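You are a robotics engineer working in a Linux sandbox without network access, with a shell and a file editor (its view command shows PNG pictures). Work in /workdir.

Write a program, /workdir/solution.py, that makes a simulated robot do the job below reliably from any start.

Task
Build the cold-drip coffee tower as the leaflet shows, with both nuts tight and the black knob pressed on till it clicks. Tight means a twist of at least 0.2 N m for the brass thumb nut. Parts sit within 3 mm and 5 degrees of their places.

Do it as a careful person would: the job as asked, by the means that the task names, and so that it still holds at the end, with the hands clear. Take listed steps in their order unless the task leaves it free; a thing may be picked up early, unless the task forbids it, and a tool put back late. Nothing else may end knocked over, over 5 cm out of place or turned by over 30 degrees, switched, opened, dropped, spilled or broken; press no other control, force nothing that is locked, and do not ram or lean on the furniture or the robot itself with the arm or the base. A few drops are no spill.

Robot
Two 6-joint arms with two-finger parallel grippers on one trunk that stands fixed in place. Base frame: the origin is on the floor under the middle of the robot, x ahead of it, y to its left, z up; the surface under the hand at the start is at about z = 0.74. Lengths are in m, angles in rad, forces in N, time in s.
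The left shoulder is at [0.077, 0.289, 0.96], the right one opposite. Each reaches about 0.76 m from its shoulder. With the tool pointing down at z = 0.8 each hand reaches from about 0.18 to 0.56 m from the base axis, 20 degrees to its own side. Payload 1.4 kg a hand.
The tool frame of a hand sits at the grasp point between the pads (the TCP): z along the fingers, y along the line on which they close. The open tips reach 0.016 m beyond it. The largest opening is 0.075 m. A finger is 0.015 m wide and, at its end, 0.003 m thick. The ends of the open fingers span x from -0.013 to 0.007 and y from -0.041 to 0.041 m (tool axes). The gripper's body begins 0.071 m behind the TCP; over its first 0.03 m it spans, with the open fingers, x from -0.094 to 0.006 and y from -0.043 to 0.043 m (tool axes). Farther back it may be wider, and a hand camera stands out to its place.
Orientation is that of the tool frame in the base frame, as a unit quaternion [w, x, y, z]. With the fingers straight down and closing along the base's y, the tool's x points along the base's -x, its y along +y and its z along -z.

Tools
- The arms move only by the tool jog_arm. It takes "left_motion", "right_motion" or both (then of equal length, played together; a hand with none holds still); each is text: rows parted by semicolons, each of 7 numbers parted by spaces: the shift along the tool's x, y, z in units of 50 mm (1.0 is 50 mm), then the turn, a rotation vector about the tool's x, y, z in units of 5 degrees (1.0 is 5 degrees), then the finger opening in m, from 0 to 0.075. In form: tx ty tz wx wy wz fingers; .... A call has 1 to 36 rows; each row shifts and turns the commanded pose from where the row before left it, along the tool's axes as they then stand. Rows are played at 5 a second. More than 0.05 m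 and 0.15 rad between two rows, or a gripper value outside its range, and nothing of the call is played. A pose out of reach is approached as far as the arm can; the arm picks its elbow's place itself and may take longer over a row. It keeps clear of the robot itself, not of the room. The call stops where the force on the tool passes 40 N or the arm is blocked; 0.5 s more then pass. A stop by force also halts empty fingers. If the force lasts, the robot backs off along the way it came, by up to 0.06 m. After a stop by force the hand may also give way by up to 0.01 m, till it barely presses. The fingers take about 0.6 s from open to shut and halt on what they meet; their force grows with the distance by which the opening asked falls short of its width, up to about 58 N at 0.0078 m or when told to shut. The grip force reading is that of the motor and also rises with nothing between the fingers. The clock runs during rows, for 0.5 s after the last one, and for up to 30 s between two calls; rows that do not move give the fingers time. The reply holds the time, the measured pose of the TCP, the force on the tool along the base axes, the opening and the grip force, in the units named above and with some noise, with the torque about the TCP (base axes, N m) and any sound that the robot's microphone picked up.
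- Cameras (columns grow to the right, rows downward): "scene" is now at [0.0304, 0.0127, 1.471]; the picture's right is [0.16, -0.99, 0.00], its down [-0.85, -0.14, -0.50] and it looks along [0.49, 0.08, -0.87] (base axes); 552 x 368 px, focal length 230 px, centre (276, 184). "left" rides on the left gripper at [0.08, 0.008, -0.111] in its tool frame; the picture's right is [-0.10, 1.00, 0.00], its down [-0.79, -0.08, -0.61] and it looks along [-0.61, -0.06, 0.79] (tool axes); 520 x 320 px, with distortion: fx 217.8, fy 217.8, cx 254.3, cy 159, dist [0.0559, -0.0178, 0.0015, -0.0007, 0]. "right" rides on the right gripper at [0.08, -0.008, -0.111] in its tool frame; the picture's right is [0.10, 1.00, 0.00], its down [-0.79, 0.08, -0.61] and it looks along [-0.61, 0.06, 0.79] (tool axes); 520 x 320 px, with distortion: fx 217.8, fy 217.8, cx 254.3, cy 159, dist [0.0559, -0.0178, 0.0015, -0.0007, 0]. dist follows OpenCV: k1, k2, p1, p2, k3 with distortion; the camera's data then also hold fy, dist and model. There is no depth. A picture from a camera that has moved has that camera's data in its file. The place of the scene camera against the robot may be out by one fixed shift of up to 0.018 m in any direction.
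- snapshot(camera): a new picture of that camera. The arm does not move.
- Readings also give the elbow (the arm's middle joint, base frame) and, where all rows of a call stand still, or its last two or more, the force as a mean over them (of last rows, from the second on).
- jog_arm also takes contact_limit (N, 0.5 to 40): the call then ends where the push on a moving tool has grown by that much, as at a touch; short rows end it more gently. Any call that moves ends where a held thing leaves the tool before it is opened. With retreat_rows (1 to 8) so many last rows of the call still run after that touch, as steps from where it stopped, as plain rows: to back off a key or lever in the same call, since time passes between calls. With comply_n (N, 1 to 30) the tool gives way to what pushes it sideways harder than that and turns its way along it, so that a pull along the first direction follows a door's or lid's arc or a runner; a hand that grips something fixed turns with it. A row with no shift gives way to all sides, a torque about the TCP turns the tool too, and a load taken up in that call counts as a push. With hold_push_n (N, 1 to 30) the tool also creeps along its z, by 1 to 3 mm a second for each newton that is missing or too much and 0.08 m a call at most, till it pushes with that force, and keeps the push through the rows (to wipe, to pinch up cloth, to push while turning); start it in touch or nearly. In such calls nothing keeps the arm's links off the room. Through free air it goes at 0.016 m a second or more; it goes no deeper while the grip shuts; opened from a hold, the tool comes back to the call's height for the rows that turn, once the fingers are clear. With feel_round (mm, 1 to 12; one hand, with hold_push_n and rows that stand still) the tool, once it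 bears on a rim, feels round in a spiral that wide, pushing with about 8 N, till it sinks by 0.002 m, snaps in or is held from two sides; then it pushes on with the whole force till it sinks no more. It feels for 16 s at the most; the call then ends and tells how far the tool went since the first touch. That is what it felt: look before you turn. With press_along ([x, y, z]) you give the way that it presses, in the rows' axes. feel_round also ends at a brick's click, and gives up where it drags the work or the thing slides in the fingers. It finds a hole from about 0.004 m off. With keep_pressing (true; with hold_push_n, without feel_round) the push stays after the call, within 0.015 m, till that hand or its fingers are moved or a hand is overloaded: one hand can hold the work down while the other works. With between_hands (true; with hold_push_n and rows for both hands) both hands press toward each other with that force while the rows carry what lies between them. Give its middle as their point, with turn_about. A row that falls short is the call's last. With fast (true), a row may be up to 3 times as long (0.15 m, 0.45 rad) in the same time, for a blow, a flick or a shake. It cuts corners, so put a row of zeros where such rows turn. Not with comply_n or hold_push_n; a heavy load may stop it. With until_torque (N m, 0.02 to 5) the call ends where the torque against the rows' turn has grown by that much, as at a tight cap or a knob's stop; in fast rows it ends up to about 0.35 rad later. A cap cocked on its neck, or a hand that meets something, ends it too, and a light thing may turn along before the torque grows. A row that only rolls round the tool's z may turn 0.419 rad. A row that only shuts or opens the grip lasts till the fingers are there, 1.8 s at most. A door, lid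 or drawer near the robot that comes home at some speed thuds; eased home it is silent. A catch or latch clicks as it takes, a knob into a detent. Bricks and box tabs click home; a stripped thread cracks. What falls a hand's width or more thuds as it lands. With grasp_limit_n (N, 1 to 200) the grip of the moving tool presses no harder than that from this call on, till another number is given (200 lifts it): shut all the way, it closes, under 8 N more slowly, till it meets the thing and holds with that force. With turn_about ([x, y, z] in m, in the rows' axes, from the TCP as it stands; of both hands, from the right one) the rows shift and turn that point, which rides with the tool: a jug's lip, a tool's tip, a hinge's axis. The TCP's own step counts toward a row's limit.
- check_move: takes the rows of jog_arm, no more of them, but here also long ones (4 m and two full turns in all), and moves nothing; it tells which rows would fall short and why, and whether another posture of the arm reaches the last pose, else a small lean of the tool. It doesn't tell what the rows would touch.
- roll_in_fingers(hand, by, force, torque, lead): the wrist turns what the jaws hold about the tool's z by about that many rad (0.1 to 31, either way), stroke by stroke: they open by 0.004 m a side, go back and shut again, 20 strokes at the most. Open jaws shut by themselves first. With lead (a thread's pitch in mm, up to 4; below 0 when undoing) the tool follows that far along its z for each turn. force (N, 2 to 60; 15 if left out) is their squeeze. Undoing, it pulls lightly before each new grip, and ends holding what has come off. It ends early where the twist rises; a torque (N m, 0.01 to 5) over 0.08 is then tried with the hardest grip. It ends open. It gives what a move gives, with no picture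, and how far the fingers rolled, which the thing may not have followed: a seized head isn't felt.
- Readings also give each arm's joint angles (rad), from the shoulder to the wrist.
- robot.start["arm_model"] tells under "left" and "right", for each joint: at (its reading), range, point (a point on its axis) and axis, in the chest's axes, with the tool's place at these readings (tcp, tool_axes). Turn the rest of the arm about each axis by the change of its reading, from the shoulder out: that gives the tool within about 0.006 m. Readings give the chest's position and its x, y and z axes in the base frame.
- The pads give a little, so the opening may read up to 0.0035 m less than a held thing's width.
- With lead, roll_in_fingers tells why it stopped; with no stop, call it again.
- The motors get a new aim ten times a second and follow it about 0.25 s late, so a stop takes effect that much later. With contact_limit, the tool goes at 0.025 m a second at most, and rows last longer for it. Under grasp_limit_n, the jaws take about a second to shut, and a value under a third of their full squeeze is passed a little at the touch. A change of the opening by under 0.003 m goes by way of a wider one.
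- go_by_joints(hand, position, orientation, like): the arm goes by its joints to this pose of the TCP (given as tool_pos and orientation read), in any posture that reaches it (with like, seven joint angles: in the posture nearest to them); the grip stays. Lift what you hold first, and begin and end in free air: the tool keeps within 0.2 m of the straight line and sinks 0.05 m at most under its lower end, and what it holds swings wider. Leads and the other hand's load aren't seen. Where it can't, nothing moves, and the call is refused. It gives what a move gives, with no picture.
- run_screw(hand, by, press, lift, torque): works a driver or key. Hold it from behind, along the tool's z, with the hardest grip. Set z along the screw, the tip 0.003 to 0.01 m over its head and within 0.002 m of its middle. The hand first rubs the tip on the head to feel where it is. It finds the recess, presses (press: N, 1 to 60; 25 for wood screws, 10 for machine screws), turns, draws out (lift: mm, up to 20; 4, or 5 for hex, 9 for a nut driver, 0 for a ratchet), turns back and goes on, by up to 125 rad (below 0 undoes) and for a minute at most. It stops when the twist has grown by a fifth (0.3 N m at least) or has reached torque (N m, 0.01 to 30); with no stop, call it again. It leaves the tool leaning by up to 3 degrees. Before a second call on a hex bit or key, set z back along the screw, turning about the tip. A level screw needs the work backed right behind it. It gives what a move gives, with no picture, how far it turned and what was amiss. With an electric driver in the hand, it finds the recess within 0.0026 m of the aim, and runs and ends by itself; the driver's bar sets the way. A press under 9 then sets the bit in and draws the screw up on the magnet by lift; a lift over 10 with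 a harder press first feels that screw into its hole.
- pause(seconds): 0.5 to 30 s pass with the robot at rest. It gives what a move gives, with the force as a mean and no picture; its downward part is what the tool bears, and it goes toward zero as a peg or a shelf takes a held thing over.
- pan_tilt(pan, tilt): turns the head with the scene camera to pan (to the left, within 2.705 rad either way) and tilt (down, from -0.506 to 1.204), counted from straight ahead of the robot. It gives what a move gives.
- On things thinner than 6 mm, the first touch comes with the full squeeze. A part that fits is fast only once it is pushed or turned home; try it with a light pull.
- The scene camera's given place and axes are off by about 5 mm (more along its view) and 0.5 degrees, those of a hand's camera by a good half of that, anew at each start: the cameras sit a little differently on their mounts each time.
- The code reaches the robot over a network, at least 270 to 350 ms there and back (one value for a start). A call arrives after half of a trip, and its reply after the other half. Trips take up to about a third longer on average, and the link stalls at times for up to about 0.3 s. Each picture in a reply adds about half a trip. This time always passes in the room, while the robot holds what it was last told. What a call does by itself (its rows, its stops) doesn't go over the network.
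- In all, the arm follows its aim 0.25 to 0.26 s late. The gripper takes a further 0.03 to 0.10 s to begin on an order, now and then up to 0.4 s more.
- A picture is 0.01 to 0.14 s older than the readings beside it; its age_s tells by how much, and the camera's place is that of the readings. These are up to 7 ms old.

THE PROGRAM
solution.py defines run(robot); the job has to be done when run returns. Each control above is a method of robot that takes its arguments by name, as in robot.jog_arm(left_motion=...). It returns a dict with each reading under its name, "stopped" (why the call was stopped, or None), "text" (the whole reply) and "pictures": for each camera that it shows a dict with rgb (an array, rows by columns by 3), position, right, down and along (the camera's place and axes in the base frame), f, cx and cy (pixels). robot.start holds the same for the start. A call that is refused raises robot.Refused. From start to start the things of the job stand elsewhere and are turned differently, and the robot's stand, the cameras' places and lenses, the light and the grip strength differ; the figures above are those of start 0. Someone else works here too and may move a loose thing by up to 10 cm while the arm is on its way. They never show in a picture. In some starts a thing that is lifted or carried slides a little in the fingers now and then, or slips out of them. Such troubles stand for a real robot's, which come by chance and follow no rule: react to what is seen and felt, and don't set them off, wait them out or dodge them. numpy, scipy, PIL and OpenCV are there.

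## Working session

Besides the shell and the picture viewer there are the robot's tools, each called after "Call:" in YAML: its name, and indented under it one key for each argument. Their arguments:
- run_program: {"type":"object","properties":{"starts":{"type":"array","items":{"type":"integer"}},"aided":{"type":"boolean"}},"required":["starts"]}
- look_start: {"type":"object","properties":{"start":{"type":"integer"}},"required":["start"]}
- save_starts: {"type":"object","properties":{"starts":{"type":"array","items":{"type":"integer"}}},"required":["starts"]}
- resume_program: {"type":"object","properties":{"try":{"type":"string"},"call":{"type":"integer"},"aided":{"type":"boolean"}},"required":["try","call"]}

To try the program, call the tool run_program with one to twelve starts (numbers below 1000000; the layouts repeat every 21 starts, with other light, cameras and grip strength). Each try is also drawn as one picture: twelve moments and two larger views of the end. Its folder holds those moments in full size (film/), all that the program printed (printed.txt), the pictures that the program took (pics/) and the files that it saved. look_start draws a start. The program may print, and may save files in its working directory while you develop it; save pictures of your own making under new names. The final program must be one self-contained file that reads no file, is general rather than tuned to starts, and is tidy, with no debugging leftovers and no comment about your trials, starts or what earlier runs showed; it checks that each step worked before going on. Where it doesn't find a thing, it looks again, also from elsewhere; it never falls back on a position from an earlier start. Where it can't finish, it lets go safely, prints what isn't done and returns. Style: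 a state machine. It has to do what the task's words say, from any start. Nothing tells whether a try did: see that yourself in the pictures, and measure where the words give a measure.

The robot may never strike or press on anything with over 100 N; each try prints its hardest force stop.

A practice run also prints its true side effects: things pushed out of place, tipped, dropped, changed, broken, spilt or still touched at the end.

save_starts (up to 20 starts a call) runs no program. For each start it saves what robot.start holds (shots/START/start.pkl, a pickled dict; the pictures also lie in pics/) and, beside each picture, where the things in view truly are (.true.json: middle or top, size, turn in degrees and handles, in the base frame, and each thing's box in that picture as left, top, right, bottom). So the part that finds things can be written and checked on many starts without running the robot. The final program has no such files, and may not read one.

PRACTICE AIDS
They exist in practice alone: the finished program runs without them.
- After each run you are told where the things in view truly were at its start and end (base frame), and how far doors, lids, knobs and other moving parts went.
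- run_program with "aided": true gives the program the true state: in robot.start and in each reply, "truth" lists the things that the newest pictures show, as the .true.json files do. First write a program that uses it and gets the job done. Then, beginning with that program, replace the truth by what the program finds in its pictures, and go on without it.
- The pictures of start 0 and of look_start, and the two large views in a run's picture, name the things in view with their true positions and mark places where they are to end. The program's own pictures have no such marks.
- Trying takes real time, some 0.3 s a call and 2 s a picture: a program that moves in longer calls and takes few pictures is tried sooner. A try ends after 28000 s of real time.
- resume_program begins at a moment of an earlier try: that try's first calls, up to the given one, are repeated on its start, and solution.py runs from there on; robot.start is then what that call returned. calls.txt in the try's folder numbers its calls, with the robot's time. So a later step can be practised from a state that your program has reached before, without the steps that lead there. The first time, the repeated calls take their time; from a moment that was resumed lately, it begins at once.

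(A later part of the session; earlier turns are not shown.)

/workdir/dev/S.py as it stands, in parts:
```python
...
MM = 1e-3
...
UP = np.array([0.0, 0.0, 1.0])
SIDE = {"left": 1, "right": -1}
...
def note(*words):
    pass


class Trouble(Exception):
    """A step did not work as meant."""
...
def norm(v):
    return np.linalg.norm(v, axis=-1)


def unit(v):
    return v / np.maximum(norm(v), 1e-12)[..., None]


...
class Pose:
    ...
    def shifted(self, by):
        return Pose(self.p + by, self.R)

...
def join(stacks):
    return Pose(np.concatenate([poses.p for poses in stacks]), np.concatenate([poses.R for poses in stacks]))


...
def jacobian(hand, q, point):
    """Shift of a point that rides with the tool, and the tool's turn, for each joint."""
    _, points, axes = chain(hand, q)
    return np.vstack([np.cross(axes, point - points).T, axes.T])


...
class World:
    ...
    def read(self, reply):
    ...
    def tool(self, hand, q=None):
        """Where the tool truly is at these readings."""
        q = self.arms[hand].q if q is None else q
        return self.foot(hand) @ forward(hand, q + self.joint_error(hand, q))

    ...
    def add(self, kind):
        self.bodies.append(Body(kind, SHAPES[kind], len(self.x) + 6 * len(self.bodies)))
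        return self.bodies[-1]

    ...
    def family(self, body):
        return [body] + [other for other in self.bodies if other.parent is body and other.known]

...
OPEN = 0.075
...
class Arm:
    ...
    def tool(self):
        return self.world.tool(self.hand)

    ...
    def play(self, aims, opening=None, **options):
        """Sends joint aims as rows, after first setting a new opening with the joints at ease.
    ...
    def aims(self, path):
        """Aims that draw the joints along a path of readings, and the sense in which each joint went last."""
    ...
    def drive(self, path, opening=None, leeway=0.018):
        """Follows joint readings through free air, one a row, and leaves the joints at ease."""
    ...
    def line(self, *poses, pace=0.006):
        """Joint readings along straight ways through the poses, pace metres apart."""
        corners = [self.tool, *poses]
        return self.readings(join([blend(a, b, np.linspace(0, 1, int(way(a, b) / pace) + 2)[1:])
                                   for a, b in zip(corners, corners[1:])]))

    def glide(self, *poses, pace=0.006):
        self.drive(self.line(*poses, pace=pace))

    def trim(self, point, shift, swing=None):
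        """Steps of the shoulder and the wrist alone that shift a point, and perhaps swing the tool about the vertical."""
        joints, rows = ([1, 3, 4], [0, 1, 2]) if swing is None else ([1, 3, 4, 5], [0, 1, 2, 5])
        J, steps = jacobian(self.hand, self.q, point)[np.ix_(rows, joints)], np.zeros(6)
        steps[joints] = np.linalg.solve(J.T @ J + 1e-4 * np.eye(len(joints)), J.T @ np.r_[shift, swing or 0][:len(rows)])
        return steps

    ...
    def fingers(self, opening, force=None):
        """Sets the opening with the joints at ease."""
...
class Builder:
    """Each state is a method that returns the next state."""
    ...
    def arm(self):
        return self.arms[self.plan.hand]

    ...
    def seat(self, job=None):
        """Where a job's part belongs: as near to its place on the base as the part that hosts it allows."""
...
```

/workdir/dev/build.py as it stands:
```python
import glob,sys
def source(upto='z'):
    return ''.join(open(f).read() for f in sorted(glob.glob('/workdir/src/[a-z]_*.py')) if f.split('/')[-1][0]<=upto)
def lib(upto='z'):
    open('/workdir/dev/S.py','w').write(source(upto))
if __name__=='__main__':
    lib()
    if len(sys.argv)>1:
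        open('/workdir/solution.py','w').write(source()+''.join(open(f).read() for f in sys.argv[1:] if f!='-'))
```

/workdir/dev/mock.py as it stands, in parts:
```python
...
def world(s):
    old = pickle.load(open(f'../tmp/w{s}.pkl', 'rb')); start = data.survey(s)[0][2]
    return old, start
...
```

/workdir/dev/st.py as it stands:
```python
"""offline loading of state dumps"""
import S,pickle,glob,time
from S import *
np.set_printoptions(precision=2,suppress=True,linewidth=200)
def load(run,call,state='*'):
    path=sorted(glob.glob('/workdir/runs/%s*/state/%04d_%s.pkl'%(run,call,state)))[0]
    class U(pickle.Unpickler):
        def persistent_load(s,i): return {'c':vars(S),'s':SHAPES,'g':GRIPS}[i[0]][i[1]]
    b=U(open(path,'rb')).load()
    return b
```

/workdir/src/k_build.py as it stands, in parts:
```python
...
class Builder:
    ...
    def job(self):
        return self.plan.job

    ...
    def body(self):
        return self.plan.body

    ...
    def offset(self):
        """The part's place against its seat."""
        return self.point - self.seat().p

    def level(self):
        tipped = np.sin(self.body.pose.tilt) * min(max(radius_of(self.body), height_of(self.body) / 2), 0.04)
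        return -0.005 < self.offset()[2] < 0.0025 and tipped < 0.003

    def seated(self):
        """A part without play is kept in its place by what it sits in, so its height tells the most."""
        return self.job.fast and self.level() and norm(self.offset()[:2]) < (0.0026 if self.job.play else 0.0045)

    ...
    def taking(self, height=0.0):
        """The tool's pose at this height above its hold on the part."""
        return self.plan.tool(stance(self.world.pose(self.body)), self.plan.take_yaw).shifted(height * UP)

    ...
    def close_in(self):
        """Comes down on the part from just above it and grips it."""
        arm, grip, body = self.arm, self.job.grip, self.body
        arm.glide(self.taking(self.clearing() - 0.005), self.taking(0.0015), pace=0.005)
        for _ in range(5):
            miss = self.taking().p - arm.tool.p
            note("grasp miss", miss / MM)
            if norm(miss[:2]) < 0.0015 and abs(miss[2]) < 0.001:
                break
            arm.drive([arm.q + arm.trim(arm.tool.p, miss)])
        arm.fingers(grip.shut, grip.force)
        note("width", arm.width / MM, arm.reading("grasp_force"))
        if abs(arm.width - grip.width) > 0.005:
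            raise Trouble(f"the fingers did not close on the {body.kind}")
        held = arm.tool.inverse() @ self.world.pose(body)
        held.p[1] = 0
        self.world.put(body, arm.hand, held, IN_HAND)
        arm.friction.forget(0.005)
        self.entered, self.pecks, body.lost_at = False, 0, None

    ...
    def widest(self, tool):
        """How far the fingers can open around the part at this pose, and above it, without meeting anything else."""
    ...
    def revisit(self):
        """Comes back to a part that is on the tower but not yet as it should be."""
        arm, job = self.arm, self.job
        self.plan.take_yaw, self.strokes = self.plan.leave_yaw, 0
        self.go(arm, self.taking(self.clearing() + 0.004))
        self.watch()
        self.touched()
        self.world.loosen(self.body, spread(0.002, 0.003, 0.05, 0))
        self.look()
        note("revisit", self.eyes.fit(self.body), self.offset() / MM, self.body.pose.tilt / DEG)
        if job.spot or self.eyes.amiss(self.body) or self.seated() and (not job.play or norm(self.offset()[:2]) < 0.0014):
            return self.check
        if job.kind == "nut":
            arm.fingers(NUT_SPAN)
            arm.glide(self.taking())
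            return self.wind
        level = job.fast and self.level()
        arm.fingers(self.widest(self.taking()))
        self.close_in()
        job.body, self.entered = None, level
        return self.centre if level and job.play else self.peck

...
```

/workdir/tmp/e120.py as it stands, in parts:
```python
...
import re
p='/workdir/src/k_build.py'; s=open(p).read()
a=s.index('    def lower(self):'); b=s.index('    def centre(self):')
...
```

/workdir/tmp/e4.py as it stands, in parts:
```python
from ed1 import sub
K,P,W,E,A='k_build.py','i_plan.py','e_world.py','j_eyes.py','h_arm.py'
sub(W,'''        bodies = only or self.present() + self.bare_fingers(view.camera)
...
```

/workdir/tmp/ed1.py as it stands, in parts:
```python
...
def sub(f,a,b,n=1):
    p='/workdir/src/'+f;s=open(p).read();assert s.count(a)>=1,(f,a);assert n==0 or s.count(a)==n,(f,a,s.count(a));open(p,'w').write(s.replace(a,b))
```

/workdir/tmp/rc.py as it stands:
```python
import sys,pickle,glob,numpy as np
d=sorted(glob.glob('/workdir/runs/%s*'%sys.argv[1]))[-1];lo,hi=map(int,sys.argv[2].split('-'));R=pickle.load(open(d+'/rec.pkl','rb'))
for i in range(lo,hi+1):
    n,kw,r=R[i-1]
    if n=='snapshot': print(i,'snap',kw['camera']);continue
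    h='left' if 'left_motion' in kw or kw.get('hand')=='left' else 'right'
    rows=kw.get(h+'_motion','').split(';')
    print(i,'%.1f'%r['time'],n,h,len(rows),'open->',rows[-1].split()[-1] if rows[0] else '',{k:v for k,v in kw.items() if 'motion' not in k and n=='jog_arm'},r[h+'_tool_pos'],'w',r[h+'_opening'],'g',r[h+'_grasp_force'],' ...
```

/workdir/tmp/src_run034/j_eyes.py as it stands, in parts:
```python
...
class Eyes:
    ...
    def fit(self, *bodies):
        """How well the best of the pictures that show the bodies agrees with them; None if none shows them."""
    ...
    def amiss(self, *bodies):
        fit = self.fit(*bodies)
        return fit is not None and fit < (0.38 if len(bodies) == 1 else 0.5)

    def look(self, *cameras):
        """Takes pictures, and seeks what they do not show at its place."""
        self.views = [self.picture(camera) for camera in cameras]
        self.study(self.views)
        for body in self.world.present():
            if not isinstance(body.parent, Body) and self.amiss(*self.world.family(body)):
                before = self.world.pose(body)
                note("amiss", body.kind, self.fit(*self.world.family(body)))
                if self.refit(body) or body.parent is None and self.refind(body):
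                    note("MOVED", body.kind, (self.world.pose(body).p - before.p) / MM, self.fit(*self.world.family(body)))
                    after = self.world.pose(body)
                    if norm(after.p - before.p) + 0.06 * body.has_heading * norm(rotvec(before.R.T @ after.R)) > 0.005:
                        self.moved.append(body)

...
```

```bash
cd /workdir; grep -E "^43[012] " runs/038_start52/drive.txt | cut -c1-250; grep -B8 -A3 -E "grasp miss .* -4.6\]" runs/034_start50/log.txt | cut -c1-160; grep -B7 -A2 -E "grasp miss .* 3.3\]" runs/038_start52/log.txt | cut -c1-160;  grep -B7 -A2 -E "grasp miss .* 3.7\]" runs/038_start53/log.txt | cut -c1-160; cd dev; python3 - <<'EOF'
from st import *
import re
for r in ('038_start52','038_start53','038_start54','038_start55'):
    out=[]
    for f in sorted(glob.glob(f'../runs/{r}/state/*_carry.pkl'))+sorted(glob.glob(f'../runs/{r}/state/*_enter.pkl')):
        n=int(f.split('/')[-1][:4]); st=f.split('_')[-1][:-4]; b=load(r,n,st)
        J=jacobian(b.arm.hand,b.arm.q,b.arm.tool.p if st=='carry' else b.point)[np.ix_([0,1,2],[1,3,4])]
        out.append('%s%.0f'%(st[0],np.linalg.svd(J)[1][-1]*1000))
    print(r,*out)
EOF
```

```text
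430 929 DRIVE left None 1 1 1 -1 1 0 7.39 27.57 12.98 -23.77 9.99 -1.87 -1.40 -8.91 6.61 -9.88 -5.09 -1.83 0.72 1.15 0.91 0.13 1.65 0.04
431 931 DRIVE left None 0 -1 0 -1 -1 0 0.47 -48.07 -12.17 -20.76 -11.58 -0.09 1.31 -2.42 -0.18 -1.47 5.01 -0.05 0.72 1.15 0.91 0.13 1.64 0.04
432 932 DRIVE left None 0 -1 0 -1 0 0 -1.29 -20.32 -22.83 -0.54 -1.06 -0.07 -0.44 27.51 -10.84 19.30 0.11 -0.03 0.72 1.12 0.92 0.11 1.64 0.04
396 931 release 33.60 33.90
399 934 CHECK upper pillar 2 0.78 [ 0.5 -0.6 -0.1] 0.17 0.70
399 934 PLAN upper shelf left 20 0.32 0.47 -66 -52 0
407 958 approach 0.72
408 961 grasp miss [ 0.1  0.9 -1. ]
409 962 grasp miss [-1.3 -1.5 -2.2]
410 964 grasp miss [ 1.1 -0.1  1.5]
411 966 grasp miss [0.9 0.1 1.1]
412 967 grasp miss [-2.1  1.  -4.6]
414 975 width 31.10 0.1
415 977 suit 0.39 1 -51.98
419 990 carry 0.88 [-1.9 -0.7 38.5] [ 3.2 -0.1 20.6] 1.16
180 392 amiss rack 0.48
180 392 MOVED rack [-1.1  0.5 -0. ] 0.63
180 392 approach 0.74
181 396 grasp miss [ 0.9  1.3 -4.1]
182 397 grasp miss [-0.   0.4 -2.5]
183 399 grasp miss [-1.5 -1.3 -1.5]
184 401 grasp miss [-0.3 -0.5  2.3]
185 402 grasp miss [ 1.1 -1.   3.3]
187 406 width 16.30 26.6
188 409 suit 1.38 0.50 -3.99
610 1520 CHECK nut 1 0.78 [-0.7 -0.2  0.3] 0.18 0.74
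610 1520 PLAN nut 2 left 35 0.46 3.31 -6 -26 78
618 1540 approach 0.87
619 1543 grasp miss [-0.5  1.4 -3.5]
620 1544 grasp miss [-0.9  0.9 -3.6]
621 1546 grasp miss [ 0.  -0.3 -1.4]
622 1548 grasp miss [-0.7  1.9 -2.1]
623 1549 grasp miss [ 0.4 -1.3  3.7]
625 1554 width 24.80 16.5
626 1556 suit 0.93 1 -25.51
038_start52 c167 c80 c169 c112 c117 c163 c155 c165 c166 c128 c165 c57 c171 c159 c168 c155 c93 c149 c169 c169 e189 e129 e188 e179 e182 e180 e192 e226 e213 e152 e215 e132 e184 e186 e186 e190 e208 e193 e184 e184
038_start53 c167 c82 c163 c104 c107 c170 c143 c167 c167 c138 c169 c149 c173 c172 c163 c158 c166 c171 c145 c160 e183 e98 e183 e172 e166 e190 e193 e227 e220 e186 e232 e211 e190 e190 e187 e184 e230 e237 e188 e187
038_start54 c167 c81 c116 c125 c127 c171 c162 c164 c103 c111 c167 c161 c167 c151 c161 c151 c161 c163 c157 c167 e189 e105 e130 e179 e191 e187 e192 e222 e192 e185 e228 e209 e187 e188 e187 e192 e225 e213 e189 e188
038_start55 c168 c106 c167 c125 c132 c126 c76 c163 c165 c164 c164 c162 e188 e129 e190 e184 e177 e207 e109 e184 e194 e223 e216 e188
```

```bash
cd /workdir; python3 - <<'EOF'
import glob,pickle
for d in sorted(glob.glob('runs/03[148]_*')):
    L=open(d+'/log.txt').read().split('\n')
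    for i,l in enumerate(L):
        if 'amiss base' in l:
            n=int(l.split()[0]); o=[]
            for f in glob.glob(d+'/see/%04d_*'%n)+glob.glob(d+'/see/%04d_*'%(n-1)):
                cam,png,dots=pickle.load(open(f,'rb'))
                o+=['%s:'%cam[0]+','.join('%s %d %.2f'%(k[0][:4],len(p),fit) for k,(p,fit) in dots.items() if k[0] in('base','carafe','funnel'))]
            mv=[x for x in L[i+1:i+3] if 'MOVED base' in x]
            print(d[5:],l,mv[0].split('base')[1] if mv else '-',*o)
EOF
```

```text
031_start46 66 154 amiss base 0.49 - l:base 275 0.55,cara 99 0.69 r:base 260 0.64,funn 88 0.94,cara 46 0.68
031_start46 131 310 amiss base 0.42 - l: r:base 54 0.69,funn 54 0.12,cara 21 0.55
031_start46 134 313 amiss base 0.46 - l: r:base 48 0.69,funn 54 0.21,cara 21 0.67
031_start46 424 977 amiss base 0.50 - r:base 204 0.65,funn 35 0.06,cara 50 0.25
031_start46 521 1339 amiss base 0.30  [-10.1  -4.3   0. ] 0.75 l:base 24 0.15 r:funn 18 0.34
031_start47 82 156 amiss base 0.44 - r:base 309 0.21,funn 29 0.79 l:base 259 0.36,funn 27 0.55
031_start47 84 156 amiss base 0.42 - r:base 311 0.21,funn 29 0.81 l:base 261 0.33,funn 28 0.53
031_start47 113 230 amiss base 0.39  [-7.  -5.7 -0. ] 0.78 l:base 239 0.22,funn 40 0.77,cara 106 0.58 r:base 203 0.39,funn 70 0.92,cara 47 0.23
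031_start47 539 1172 amiss base 0.44  [1.1 4.3 0. ] 0.55 r:base 23 0.51 l:base 76 0.38
031_start60 827 1932 amiss base 0.32  [-0.7  1.8  0. ] 0.62 l:base 157 0.50,funn 12 0.76,cara 43 0.35
034_start48 441 1044 amiss base 0.35  [ 3.6  2.1 -0. ] 0.67 r:base 270 0.47,funn 26 0.43,cara 64 0.38
034_start48 472 1117 amiss base 0.46  [-3.1 -1.8  0. ] 0.66 l: r:base 58 0.27
034_start48 686 1706 amiss base 0.42 - s:base 19 0.73 l:
034_start49 66 158 amiss base 0.27  [-6.1  4.2 -0. ] 0.67 l:base 249 0.24,cara 109 0.69 r:base 259 0.23,funn 91 0.94,cara 36 0.53
034_start51 222 527 amiss base 0.11 - l:base 86 0.15,funn 85 0.05,cara 29 0.05 r:base 28 0.19
034_start51 227 534 amiss base 0.19 - l:base 121 0.31,funn 82 0.10,cara 42 0.23 r:base 40 0.03
034_start51 232 540 amiss base 0.14 - l:base 135 0.23,funn 81 0.05,cara 41 0.24 r:base 36 0.03
034_start51 237 547 amiss base 0.18 - l:base 124 0.25,funn 79 0.05,cara 42 0.25 r:base 22 0.05,funn 12 0.01
038_start52 662 1555 amiss base 0.44  [-2.3 -3.7 -0. ] 0.55 s:base 69 0.45 l:
038_start53 825 2134 amiss base 0.37 - s:base 71 0.39 l:
038_start55 199 413 amiss base 0.45  [ 0.5 16.9 -0. ] 0.64 l: r:base 59 0.59,funn 52 0.32,cara 16 0.43
038_start55 226 467 amiss base 0.21 - l:base 76 0.33,funn 108 0.23,cara 48 0.10 r:base 47 0.36,funn 36 0.11,cara 10 0.01
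038_start55 253 530 amiss base 0.34  [-15.5 -26.3   0.3] 0.59 s:base 87 0.49,funn 23 0.09,cara 11 0.08 l:
038_start55 270 568 amiss base 0.37  [-2.4 14.7 -0. ] 0.63 l: r:base 67 0.33,funn 51 0.39,cara 11 0.56
038_start55 295 615 amiss base 0.17 - l:base 79 0.34,funn 106 0.18,cara 47 0.08 r:base 43 0.35,funn 36 0.04
038_start55 304 638 amiss base 0.21  [ -9.4 -31.9   0. ] 0.58 s:base 125 0.28,funn 34 0.22,cara 24 0.06 r:
038_start55 346 719 amiss base 0.43 - r:base 77 0.66,funn 107 0.14,cara 37 0.43 l:base 51 0.55
```

```bash
cd /workdir/tmp; cat > e121.py <<'EOF'
from ed1 import sub
f='k_build.py'
sub(f,'''        for _ in range(5):
            miss = self.taking().p - arm.tool.p
            note("grasp miss", miss / MM)
            if norm(miss[:2]) < 0.0015 and abs(miss[2]) < 0.001:
                break
            arm.drive([arm.q + arm.trim(arm.tool.p, miss)])
''','''        misses = []
        for attempt in range(7):
            misses.append(self.taking().p - arm.tool.p)
            note("grasp miss", misses[-1] / MM)
            if norm(misses[-1][:2]) < 0.0015 and abs(misses[-1][2]) < max(0.001, 0.0004 * attempt):
                break
            if attempt > 3 and max(miss[2] for miss in misses) < -0.0035:
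                raise Trouble(f"the fingers have landed on top of the {body.kind}")
            arm.drive([arm.q + arm.trim(arm.tool.p, misses[-1])])
''')
sub(f,'''self.seated() and (not job.play or norm(self.offset()[:2]) < 0.0014):''','''self.seated() and (not job.visits or norm(self.offset()[:2]) < 0.0014):''')
sub(f,'''        level = job.fast and self.level()
        arm.fingers(self.widest(self.taking()))
''','''        level = job.fast and self.level()
        arm.fingers(job.grip.opening / 2)
        arm.fingers(self.widest(self.taking()))
''')
sub('j_eyes.py','''            if not isinstance(body.parent, Body) and self.amiss(*self.world.family(body)):
''','''            if not isinstance(body.parent, Body) and self.amiss(*self.world.family(body)) and (self.fit(body) or 0) < 0.55:
''')
EOF
python3 e121.py; cd ..; sed -n 135,381p src/i_plan.py
```

```text
def way_out_gap(room, tools, hand, gap):
    """The same for the best of some straight ways up and back from each pose."""
    back, best = np.cross(tools.R[..., 1], -UP), 0 * gap - 1
    for rise in (np.pi / 2, 0.9, 0.1):
        along = np.cos(rise) * back + np.sin(rise) * UP
        wanted = np.where(best < np.minimum(gap, 0.012), gap, -1)
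        first = least_gap(room, tools, hand, [0.035 * along, 0.07 * along], wanted)
        out = room.gap(tools.shifted(0.07 * along), hand) >= 0.02 if (first > -GRAZE).any() else False
        rest = least_gap(room, tools, hand, [0.1 * along, 0.13 * along], np.where(out, -1, first))
        best = np.maximum(best, np.where(out, first, rest))
    return best


def column_costs(room, tools, stages, allowance=0.0, leeway=0.05):
    """For each tool pose, the cost of going straight up and then away; stages are (hand's shape, heights, landing).

    The allowance is taken off each gap, and the joints should keep some leeway from their stops.
    """
    gap, play = np.full(len(tools.p), WIDE), np.ones(len(tools.p))
    for _, heights, _ in stages:
        for height in (min(heights), max(heights)):
            play = np.minimum(play, joint_room(room.world.readings_for(room.hand, tools.shifted(height * UP))))
    gap[play <= JOINT_MARGIN] = -1
    for hand, heights, landing in stages:
        gap = least_gap(room, tools, hand, np.outer(heights, UP), gap, landing)
    gap = way_out_gap(room, tools.shifted(heights[-1] * UP), hand, gap) - allowance
    q = room.world.readings_for(room.hand, tools)
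    cost = (0.009 / (np.maximum(gap, 0) + 0.002)) ** 2 + (leeway / np.maximum(play, 0.01)) ** 2
    cost += 0.1 * (q[:, 4] - np.pi / 2) ** 2 + 0.05 * q[:, 5] ** 2 + 0.15 * q[:, 5] ** 4
    return np.where(gap > 0, cost, np.inf)


def steps_up(height):
    return np.linspace(0, height, int(height / 0.02) + 2)


def holds(frame, grip, pitch):
    """Holds with the headings that they allow: any on an upright part, else along it with the tips off the table."""
    if not lying(frame):
        return [(grip.tool(pitch), YAWS)]
    found = []
    for yaw in np.arctan2(frame.R[1, 2], frame.R[0, 2]) + np.array([0, np.pi]):
        turned = frame @ Pose(R=turn(2, yaw))
        tool = turned @ grip.tool(pitch)
        if tool.R[2, 2] < -0.3:
            tool = tool.shifted(max(TABLE_Z + 0.002 - lowest_tip(tool), 0) * UP)
            found.append((turned.inverse() @ tool, np.array([yaw])))
    return found


def takes(world, body, pitches):
    """The ways in which either hand can take the body."""
    grip, frame, found = GRIPS[body.kind], stance(world.pose(body)), []
    for hand in SIDE:
        room, empty = Room(world, hand, [body], alone=True), Hand(world, hand, grip.opening)
        for pitch in pitches:
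            for hold, yaws in holds(frame, grip, pitch):
                tools = frame @ Pose(R=turn(2, yaws)) @ hold
                clear, full = clearing_height(body, frame, tools[0]), Hand(world, hand, grip.width, body, hold.inverse())
                costs = column_costs(room, tools, [(empty, steps_up(clear), True), (full, [grip.lift], False),
                                                   (empty, [clear], False)])
                if np.isfinite(costs).any():
                    found.append(Take(body, hand, pitch, hold, yaws, costs))
    return found


def leave_costs(world, take, job, seat, yaws):
    """The costs of setting the part down at these headings. Only square to the rods do the fingers slide between them."""
    tools = Pose(seat.p + job.grip.drop * UP, turn(2, yaws)) @ take.hold
    top = max(job.clear + HOVER, clearing_height(take.body, Pose(), take.hold))
    askew = abs(wrap(yaws - seat.yaw - np.pi / 2, np.pi)) > 2 * DEG
    return column_costs(Room(world, take.hand, [take.body], alone=True), tools,
                        [(Hand(world, take.hand, job.grip.release), steps_up(top), True)],
                        np.where(askew, 2 * MM, -GRAZE), 0.14)


def free_sweep(world, take, point, yaws):
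    """How far the tool can swing both ways about the vertical through the point, from each heading."""
    tools = Pose(point, turn(2, yaws)) @ take.hold
    q = world.readings_for(take.hand, tools)
    free = (joint_room(q) > 0.15) & (abs(q[:, 4] - np.pi / 2) < 1.15)
    free &= Room(world, take.hand, alone=True).gap(tools, Hand(world, take.hand, NUT_SPAN), landing=True) > 0.006
    apart = abs(wrap(yaws[:, None] - yaws[~free]))
    return np.maximum(apart.min(1) - (YAWS[1] - YAWS[0]), 0)


def plans(world, job, seat, options):
    """Those of the takes that can also set their part on the seat."""
    found = []
    for take in options:
        if take.body.round:
            best = np.full(len(YAWS), take.costs.argmin())
            starts, costs, ends = take.yaws[best], take.costs[best], wrap(YAWS + seat.yaw)
        else:
            starts, costs = np.tile(take.yaws, 2), np.tile(take.costs, 2)
            ends = starts + wrap(seat.yaw - world.pose(take.body).yaw, np.pi) + np.repeat([0, np.pi], len(take.yaws))
        leave, sweep = leave_costs(world, take, job, seat, ends), 0 * ends
        if job.kind == "nut" and not job.spot:
            sweep = free_sweep(world, take, seat.p + job.entry * UP, ends)
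            leave = np.where(sweep > 0.5, leave + 8 / np.maximum(sweep, 0.5), np.inf)
        total = costs + 0.4 * leave + 0.8 * (take.pitch - 0.2) ** 2
        i = total.argmin()
        if np.isfinite(total[i]):
            found.append(Plan(job, take, starts[i], ends[i], sweep[i], costs[i], total[i]))
    return found


def free_spots(world, body, distance=0.35, radius=0.0):
    """A few places on the table with much room around them, near the body and at about this distance from a shoulder."""
    X = grid_points(0.004)[::5, ::5].reshape(-1, 3)
    room = world.table.inside(X)
    for _, piece, pose in world.pieces([other for other in world.present() if other is not body]):
        room = np.minimum(room, np.min([piece.distance(pose.inward(X + height * UP)) for height in (0, 0.04)], 0))
    room -= max(radius_of(body), radius)
    reach = np.min([norm((X - shoulder(hand))[:, :2]) for hand in SIDE], 0)
    merit = np.minimum(room, 0.05) - 0.05 * norm(X - world.pose(body).p) - 0.3 * np.maximum(abs(reach - distance) - 0.06, 0)
    merit[(room < 0.015) | (X[:, 0] < 0.27) | (norm(X - world.pose(body).p) < 0.04)] = -1
    spots = []
    while len(spots) < 5 and merit.max() > -1:
        spots.append(X[merit.argmax()])
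        merit[norm(X - spots[-1]) < 0.08] = -1
    return [standing(x, y, 0 if body.round else world.pose(body).yaw) for x, y, _ in spots]


def aside_plans(world, body, options, origin=None):
    """For some free spots, the best plan that sets the body upright there; the needle stands in its socket."""
    if body.kind == "needle":
        spots, entry = [world.pose(rack) @ IN_SOCKET for rack in world.of_kind("rack")], 25
    else:
        spots, entry = free_spots(world, body) + [origin] * bool(origin), 0
    options = sorted(options, key=lambda take: take.costs.min())[:8]
    found = [plans(world, Job(f"{body.kind} aside", body.kind, entry=entry, spot=spot), spot, options) for spot in spots]
    return [min(some, key=lambda plan: plan.cost) for some in found if some]


def turning_plans(world, body):
    """Plans that lay a fallen part down again, at a place and a heading where the tool can take it more from its top."""
    frame, grip, saved, found = stance(world.pose(body)), GRIPS[body.kind], world.save(), []
    if not lying(frame):
        return found
    middle = frame.outward(height_of(body) / 2 * UP[None])[0]
    spots = [middle] + [spot.p for spot in free_spots(world, body, 0.27, height_of(body) / 2)[:3]]
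    options = sorted(takes(world, body, np.array([-110, -90, -70, 90, 110]) * DEG), key=lambda take: take.costs[0])[:3]
    for spot, heading in product(spots, np.arange(-90, 91, 30) * DEG):
        laid = Pose([*spot[:2], middle[2]], turn(2, heading - np.arctan2(*frame.R[1::-1, 2]))) @ frame.shifted(-middle)
        ways = []
        for take in options:
            room, tools = Room(world, take.hand, [body], alone=True), laid @ Pose(R=turn(2, take.yaws)) @ take.hold
            stages = [(Hand(world, take.hand, grip.opening), steps_up(0.04), True),
                      (Hand(world, take.hand, grip.width, body, take.hold.inverse()), [0.015, 0.04], False)]
            cost = take.costs[0] + column_costs(room, tools, stages)[0]
            ways += [Plan(Job(f"{body.kind} turned", body.kind, spot=laid), take, *take.yaws.repeat(2), 0, take.costs[0], cost)]
        plan = min(ways, key=lambda way_: way_.cost, default=None)
        if plan and np.isfinite(plan.cost):
            body.pose = laid
            plan.cost += min((10 * take.pitch + take.costs[0] for take in takes(world, body, ANY_PITCH[20::2])), default=np.inf)
            world.restore(saved)
            found += [plan] * bool(np.isfinite(plan.cost))
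    return found


def blockers(world, body):
    """The fewest loose neighbours that have to go before the body can be taken with ease."""
    def easy():
        return any(take.costs.min() < FAIR for take in takes(world, body, ANY_PITCH))

    def apart(other):
        return norm(world.pose(other).p - world.pose(body).p)

    near = [other for other in world.present() if other.parent is None and other.kind in GRIPS and 0 < apart(other) < 0.17]
    for other in near:
        other.known = False
    needed = []
    if easy():
        for other in sorted(near, key=apart, reverse=True):
            other.known = True
            if not easy():
                other.known = False
                needed.append(other)
    for other in near:
        other.known = True
    return needed[::-1]


def best_plan(world, job, seat, parts, failed):
    """The cheapest plan for the job; where the part is hard to take, one that first sets it or a neighbour aside."""
    def direct(body):
        return plans(world, job, seat, takes(world, body, ANY_PITCH if lying(world.pose(body)) else job.grip.pitches))

    def cost(plan):
        alike = [other for other in failed if (other.body, other.hand) == (plan.body, plan.hand)]
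        return plan.cost + sum(3 / (1 + ((plan.pitch - other.pitch) / 0.2) ** 2) for other in alike)

    def hard():
        return not any(plan.take_cost < FAIR for plan in found)

    found = [plan for body in parts for plan in direct(body)]
    for body in parts if hard() else ():
        for plan in aside_plans(world, body, takes(world, body, ANY_PITCH)):
            saved = world.save()
            body.parent, body.pose = None, plan.job.spot
            plan.cost += 2 + min((onward.cost for onward in direct(body)), default=np.inf)
            world.restore(saved)
            found += [plan] * bool(np.isfinite(plan.cost))
    for other in blockers(world, parts[0]) if hard() else ():
        clearing = [plan for plan in aside_plans(world, other, takes(world, other, ANY_PITCH))
                    if plan.take_cost < FAIR and norm(plan.job.spot.p - world.pose(parts[0]).p) > 0.13]
        if clearing:
            return min(clearing, key=cost)
    return min(found or turning_plans(world, parts[0]), key=cost, default=None)


def lookout(world, hand, tool):
    """A free pose well above this one, from which the hand's camera sees what is about."""
    back = np.cross(tool.R[:, 1], -UP)
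    poses = tool.shifted(np.array([length * (np.cos(rise) * back + np.sin(rise) * UP)
                                   for length in (0.09, 0.07, 0.12, 0.05, 0.03, 0) for rise in (1.57, 1.1, 0.6)]))
    return poses[np.minimum(Room(world, hand).gap(poses, Hand(world, hand, OPEN)), 0.015).argmax()]


def watching_poses(world, hand, points, worker_ways, elsewhere):
    """Poses from which this hand's camera sees the points from the side, clear of the other hand's work, best first."""
    worker = OTHER[hand]
    target, lens = points.mean(0), world.mount(hand)
    distance, pitch, yaw = (a.ravel() for a in np.meshgrid((0.25, 0.3, 0.36, 0.44), np.arange(10, 71, 15) * DEG, YAWS[::2]))
    sight = aim(yaw, pitch + 30 * DEG)[..., 2]
    tools = Pose(target - distance[:, None] * sight - aim(yaw, pitch) @ lens.p, aim(yaw, pitch))
    own = unit((target - (worker_ways[0] @ world.mount(worker)).p)[:2])
    merit = (0.1 + (sight[:, 0] * own[1] - sight[:, 1] * own[0]) ** 2) / distance ** 1.5
    if elsewhere:
        merit *= np.minimum(norm((tools @ lens).p - world.camera_pose(hand).p) / 0.2, 1) ** 3
    now, ahead = world.posture(), []
    for tool in worker_ways:
        world.set_posture({worker: (world.readings_for(worker, tool), world.arms[worker].opening)})
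        ahead.append(world.robot_pieces(worker))
    world.set_posture(now)
    room = Room(world, hand, extra=sum(ahead, []))
    merit *= np.minimum(tools.p[:, 2], (tools @ lens).p[:, 2]) > TABLE_Z + 0.115
    merit[merit > 0] *= room.gap(tools[merit > 0], Hand(world, hand, OPEN)) > 0.022
    covers = ahead[0] + world.pieces([body for body in world.present() if body.parent != worker])
    best = [i for i in np.argsort(-merit)[:25] if merit[i] > 0]
    for i in best:
        eye = (tools[i] @ lens).p
        merit[i] *= 0.05 + 1 - hidden(points + 0.035 * unit(eye - points), eye, covers).mean()
    return [tools[i] for i in sorted(best, key=lambda i: -merit[i])]
```

```bash
cd /workdir; grep -H "left the tool" runs/0[23]*/log.txt | cut -c1-150; grep -n -B6 -A12 "SETBACK" runs/034_start48/log.txt | grep -v " find " | cut -c1-170 | head -90
```

```text
runs/021_start25/log.txt:94 222    REPLY ['stopped in row 9 (left hand): the held thing left the tool; the commanded pose is now the measured one']
runs/021_start25/log.txt:<run_path>.Trouble: the left arm stopped in row 9 (left hand): the held thing left the tool; the commanded pose is now the me
runs/027_start21/log.txt:674 1420 REPLY ['stopped in row 13 (right hand): the held thing left the tool; the commanded pose is now the measured one']
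runs/027_start21/log.txt:674 1420 SETBACK thread the right arm stopped in row 13 (right hand): the held thing left the tool; the commanded pose is now
runs/027_start23/log.txt:116 288 REPLY ['stops so far: 3, the hardest at 42 N', 'stopped in row 6 (left hand): the held thing left the tool; the comma
runs/027_start23/log.txt:116 288 SETBACK carry the left arm stopped in row 6 (left hand): the held thing left the tool; the commanded pose is now the 
runs/027_start26/log.txt:166 334 REPLY ['stopped in row 8 (left hand): the held thing left the tool; the commanded pose is now the measured one']
runs/027_start26/log.txt:166 334 SETBACK grasp the left arm stopped in row 8 (left hand): the held thing left the tool; the commanded pose is now the 
299-514 1202 grasp miss [-1.4  0.6 -2.4]
300-515 1203 grasp miss [-0.9  1.3 -2.4]
301-516 1205 grasp miss [-1.1  1.  -1.6]
302-517 1206 grasp miss [-1.1  1.  -1.7]
303-518 1208 grasp miss [-0.6  0.9 -1. ]
304-519 1211 width 25.10 18.4
305:520 1213 SETBACK grasp the left hand has lost its hold 
307-540 1251 PLAN nut 1 left 40 0.12 3.75 -18 -26 60
308-548 1273 approach 0.86
309-549 1276 grasp miss [-1.   0.6 -2.5]
310-550 1278 grasp miss [-0.   0.2  0.2]
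311-551 1280 width 23.20 17.5
312-552 1283 suit 0.93 1 -26.17
313-556 1294 carry 0.76 [ 0.1 -0.8 32. ] [ 7.9 -0.1 21. ] 0.57
314-556 1294 suit 0.95 1 -26.17
315-559 1298 align 0.68 [-1.9  0.6 19.2] 0.70 [ 0.   9.   0.  -7.9  1.6  0. ] [0.2 0.2 0.2]
316-560 1301 align 0.68 [-1.9  0.6 18.9] 0.68 [ 0.   8.3  0.  -7.7  1.8  0. ] [0.2 0.2 0.2]
317-561 1303 align 0.68 [-1.3  0.6 19.3] 0.58 [ 0.   8.7  0.  -5.6  0.1  0. ] [0.3 0.3 0.2]
--
467-854 2179 PLAN water flask left 30 0.14 0.35 -30 -21 0
468-862 2200 approach 0.73
469-863 2204 grasp miss [-1.6 -0.  -1.3]
470-864 2206 grasp miss [-1.   0.3 -0.6]
471-865 2208 width 56.70 17.4
472-866 2211 suit 0.34 1 -20.69
473:867 2214 SETBACK carry the left hand has lost its hold 
475-948 2369 FINAL ('carafe', array([0.8, 1.2])) ('funnel lid', array([ 1.1, -0.1])) ('amber cylinder', array([0.3, 0.4])) ('filter disc', array([0. , 0.4])) ('drip dish'
476-948 2369 END real 2340 cpu 204
```

```bash
cd /workdir; python3 tmp/rc.py 034_start48 865-872 | cut -c1-260; python3 tmp/rc.py 034_start48 519-522 | cut -c1-260; grep -E "^(86[7-9]|8[7-9][0-9]|9[0-4][0-9]) " runs/034_start48/log.txt | cut -c1-150 | head -20; sed -n 150,255p src/f_find.py
```

```text
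865 2208.1 jog_arm left 2 open-> 0.000000 {'grasp_limit_n': 20} [0.3515, 0.2804, 0.8027] w 0.0567 g 17.4 F [0.0, -0.2, -0.1] T [-0.01, 0.01, 0.0]  
866 2210.6 jog_arm left 8 open-> 0.000000 {} [0.3432, 0.28, 0.8226] w 0.0567 g 17.7 F [0.2, -1.2, -1.6] T [0.02, 0.03, 0.0]  
867 2213.8 jog_arm left 21 open-> 0.000000 {} [0.368, 0.2576, 0.995] w 0.0362 g 0.1 F [0.5, -1.1, -1.4] T [-0.01, -0.04, 0.03] stopped in row 9 (left hand): the held thing left the tool; the commanded pose is now the measured one 
868 2214.9 go_by_joints left 1 open->  {} [0.3703, 0.2574, 0.9937] w 0.0212 g 0.1 F [0.0, -0.4, -1.2] T [0.01, 0.01, 0.0]  
869 2216.0 go_by_joints right 1 open->  {} [0.3093, -0.432, 1.079] w 0.0746 g 0.1 F [-0.5, -0.6, -0.6] T [-0.02, -0.03, -0.01]  
870 2217.1 go_by_joints left 1 open->  {} [0.3699, 0.2574, 0.9937] w 0.0006 g 0.0 F [0.2, -0.6, 0.1] T [0.0, 0.04, 0.02]  
871 2220.0 jog_arm left 10 open-> 0.000000 {} [0.2895, 0.2925, 1.078] w 0.0006 g 0.0 F [-0.2, 0.1, 0.3] T [-0.01, 0.02, 0.02]  
872 2221.7 jog_arm left 2 open-> 0.075000 {} [0.2895, 0.2922, 1.078] w 0.0753 g 0.0 F [0.2, 0.2, -0.8] T [0.0, -0.01, -0.04]  
519 1210.6 jog_arm left 2 open-> 0.000000 {'grasp_limit_n': 20} [0.3998, -0.1085, 0.7558] w 0.0251 g 18.4 F [-0.2, 0.5, 1.3] T [-0.01, 0.03, -0.03]  
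520 1213.1 jog_arm left 8 open-> 0.000000 {} [0.4024, -0.1122, 0.7832] w 0.0068 g 0.1 F [-0.4, -0.3, 0.3] T [0.01, -0.01, -0.02] stopped in row 8 (left hand): the held thing left the tool; the commanded pose is now the measured one 
521 1214.2 go_by_joints left 1 open->  {} [0.4024, -0.1122, 0.7832] w 0.0 g 1.5 F [0.5, 0.6, 0.8] T [-0.01, 0.01, 0.02]  
522 1215.2 go_by_joints right 1 open->  {} [0.3069, -0.4334, 1.0779] w 0.0746 g 0.0 F [-0.9, 0.5, 0.0] T [0.04, 0.0, -0.01]  
867 2214 SETBACK carry the left hand has lost its hold 
887 2247 find flask 0.57 0.54 0.53 [376.9 306.1 769. ] 90.00
948 2369 FINAL ('carafe', array([0.8, 1.2])) ('funnel lid', array([ 1.1, -0.1])) ('amber cylinder', array([0.3, 0.4])) ('filter disc', array([0. , 0.4
948 2369 END real 2340 cpu 204
                  for colour, points in probes for z in {p[2] for p in points}]
        groups = [(np.pad(layer, ((90, 90), (90, 90), (0, 0))), points) for layer, points in groups]
        scores = []
        for yaw in yaws:
            total = sum(layer[i:i + len(GRID_X), j:j + len(GRID_Y)] for layer, points in groups
                        for i, j in 90 + np.round(points @ turn(2, yaw).T / GRID).astype(int)[:, :2])
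            scores.append(total[..., 0] / (total[..., 1] + 0.25 * sum(len(points) for _, points in groups)))
        score, best = np.max(scores, 0) * allowed, np.argmax(scores, 0)
        peaks = []
        while len(peaks) < count and score.max() > max([0.15] + [0.5 * peak for peak, _ in peaks]):
            i, j = np.unravel_index(score.argmax(), score.shape)
            peaks.append((score[i, j], standing(GRID_X[i], GRID_Y[j], yaws[best[i, j]])))
            score[max(i - 4, 0):i + 5, max(j - 4, 0):j + 5] = 0
        return peaks

    def sightings(self, family):
        found = []
        for view in self.views:
            others, view.occluders = view.occluders, view.occluders + self.world.pieces(family)
            found += [Sighting(self.world, view, body) for body in family if self.world.in_front(view, body)]
            view.occluders = others
        return [sighting.place(self.world) for sighting in found if len(sighting.X) >= 8]

    def outline_fit(self, family, pose, rest):
        """Shifts and turns the pose on the table to where the outline fits best; gives the fit and the body's pose."""
        body = family[0]
        body.parent, body.pose = None, pose @ rest
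        reach = 0.02 if body.kind == "leaflet" else 0.008
        swing = 0.2 if lying(rest) else 0 if body.round else 0.06 if body.kind == "leaflet" else 0.12
        sightings = self.sightings(family)
        if not sightings:
            return 0, pose
        best = np.zeros(3)
        for blur, width in ((2.0, 1), (1.0, 0.35), (1.0, 0.12)):
            tries = best + self.world.rng.uniform(-1, 1, (300 if swing else 120, 3)) * [reach, reach, swing] * width
            twists = (twist_map(np.eye(3), pose.p)[:, [0, 1, 5]] @ tries.T).astype(np.float32)
            score = 0
            for s in sightings:
                every = len(s.X) // 60 + 1
                moved = s.uv[::every] + np.moveaxis(s.motion[::every] @ twists, 2, 0)
                score = score + s.view.edge_support(moved, s.normal[::every], blur).sum(1)
            best = tries[np.argmax(score)]
        body.pose = standing(*(pose.p[:2] + best[:2]), pose.yaw + best[2]) @ rest
        for sighting in sightings:
            sighting.place(self.world).measure(1.0)
        weights = np.array([min(len(s.X), 40) * s.share for s in sightings])
        return weights @ [s.fit for s in sightings] / (weights.sum() + 2), body.pose

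    def vacant(self, body):
        """The cells of the grid that no other thing takes up, and where the body was not sought in vain."""
        cells = self.world.table.inside(grid_points(0)) > -0.01
        for other in self.world.present():
            if other.parent is None:
                near = norm(grid_points(0) - other.pose.p) < 2 * other.pieces[0].bound + 0.03
                X = other.pose.inward(grid_points(0.003)[near])
                cells[near] &= np.min([piece.distance(X) for piece in other.pieces if piece.solid], 0) > 0.006
        for point in body.decoys:
            cells &= norm(grid_points(0) - point) > 0.02
        return cells

    def perches(self, body):
        """The likeliest poses in which the body stands on something of the tower, each with its rest above the table."""
        world, found = self.world, []
        pieces = [(piece, pose, top_of(piece, pose)) for _, piece, pose in world.pieces(world.family(world.of_kind("base")[0]))]
        for support, at, top in pieces:
            X = grid_points(top - TABLE_Z).reshape(-1, 3)
            X = X[(norm((X - at.p)[:, :2]) < half_width(support)) & (norm((X - body.lost_at)[:, :2]) < 0.08)]
            for piece, pose, high in pieces:
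                if high > top + 0.006:
                    X = X[piece.distance(pose.inward(X + 0.008 * UP)) > radius_of(body) - 0.004]
            if len(X) and half_width(support) > 0.02 and top < body.lost_at[2] + 0.01:
                score = 0
                for view in self.views:
                    points, tangent, _ = view.outline(body.pieces, Pose(X.mean(0)), 6)
                    normal = view.normals(points + X.mean(0), tangent)
                    support_ = view.edge_support(view.project(points + X[:, None]), normal, 1.5)
                    score = score + (support_ * view.shows(points + X[:, None])).sum(1)
                found.append((standing(*X[np.argmax(score), :2]), Pose((top - TABLE_Z) * UP)))
        return found

    def find(self, body, fallen, allowed=True):
        """Puts the body where it is found among the allowed cells of the grid; tells whether it was."""
        family = self.world.family(body)
        before, allowed, tried = (body.parent, body.pose), allowed & self.vacant(body), []
        for rest, probes, yaws in rests(body.kind, fallen):
            for colour, pose in self.colour_peaks(probes, yaws, allowed, 5):
                for swing in np.arange(0, 360, 90 if body.kind == "rack" else 180 if lying(rest) else 360) * DEG:
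                    fit, found = self.outline_fit(family, standing(*pose.p[:2], pose.yaw + swing), rest)
                    either_way_up = body.kind == "pillar" and lying(rest)
                    tried.append((fit * np.sqrt(colour) * (not either_way_up or found.R[0, 2] > 0), found))
        for pose, rest in self.perches(body) if body.round and body.lost_at is not None else ():
            fit, found = self.outline_fit(family, pose, rest)
            tried.append((0.7 * fit * (fit > 0.42), found))
        body.parent, body.pose = before
        score, pose = max(tried, key=lambda entry: entry[0], default=(0, None))
        note("find", body.kind, *sorted([entry[0] for entry in tried])[:-4:-1], pose and pose.p / MM, pose and pose.tilt / DEG)
        if score < 0.2:
            return False
        perched = pose.p[2] > TABLE_Z + 0.01 and not lying(pose)
        self.world.put(body, None, pose, spread(0.004, 0.002, 0.06, 1e-3) if perched else
                       spread(0.01, 2e-4, 1e-3, 0.05 if body.has_heading else 1e-3))
        for view in self.views:
            view.occluders = view.occluders + self.world.pieces(family)
        for tones in self.tones:
            tones.mask()
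        return True
```

```bash
cd /workdir/dev; python3 - <<'EOF'
from st import *
m={}
for s,x in ((52,'water flask'),(53,'amber cylinder'),(54,'knob'),(55,'needle')):
    b=load('038_start%d'%s,0,'survey'); m[x]=[round(float(v),4) for h in SIDE for v in b.world.arms[h].q]
open('x.py','w').write('WHO = %r\n'%m+'''
DROPPED = set()
def PREPARE(b):
    q = np.concatenate([b.world.arms[h].q for h in SIDE]); x = min(WHO, key=lambda k: norm(q - WHO[k]))
    b.jobs = [j for j in b.jobs if j.name in ('lower pillar 1', x)]
UNTIL = lambda b, state: state == 'enter' and b.job.kind != 'pillar' and not b.job.spot or b.world.time > 750
_carry = Builder.carry
def carry(self):
    if self.job.name not in DROPPED and not self.job.spot:
        DROPPED.add(self.job.name); arm = self.arm
        up = arm.tool.shifted((0.05 if self.job.kind in ('pillar', 'needle') else 0.035) * UP)
        arm.glide(up, up.shifted(unit((self.seat().p - self.point) * [1, 1, 0]) * (0.05 if self.job.kind in ('pillar', 'needle') else 0.01)))
        arm.opening = OPEN; arm.play(arm.aims(arm.line(arm.tool.shifted(0.03 * UP), pace=0.01))[0]); arm.opening = self.job.grip.shut; arm.play([arm.command] * 5)
    return _carry(self)
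Builder.carry = carry
''')
print(m)
EOF
python3 build.py harness.py x.py
```

```text
{'water flask': [0.4976, 0.1947, 1.6594, 1.2819, 1.5806, 0.4872, 0.5029, 0.2024, 1.6532, 1.2848, 1.5571, 0.487], 'amber cylinder': [0.4789, 0.1568, 1.702, 1.2742, 1.5805, 0.4661, 0.4961, 0.1996, 1.6597, 1.2822, 1.559, 0.4871], 'knob': [0.4339, 0.0978, 1.5942, 1.4484, 1.5844, 0.4262, 0.7039, 0.1644, 1.4773, 1.4969, 1.5545, 0.6861], 'needle': [0.3206, 0.2873, 1.5455, 1.304, 1.5782, 0.3109, -0.4523, 0.1093, 1.6696, 1.3754, 1.5832, -0.438]}
```

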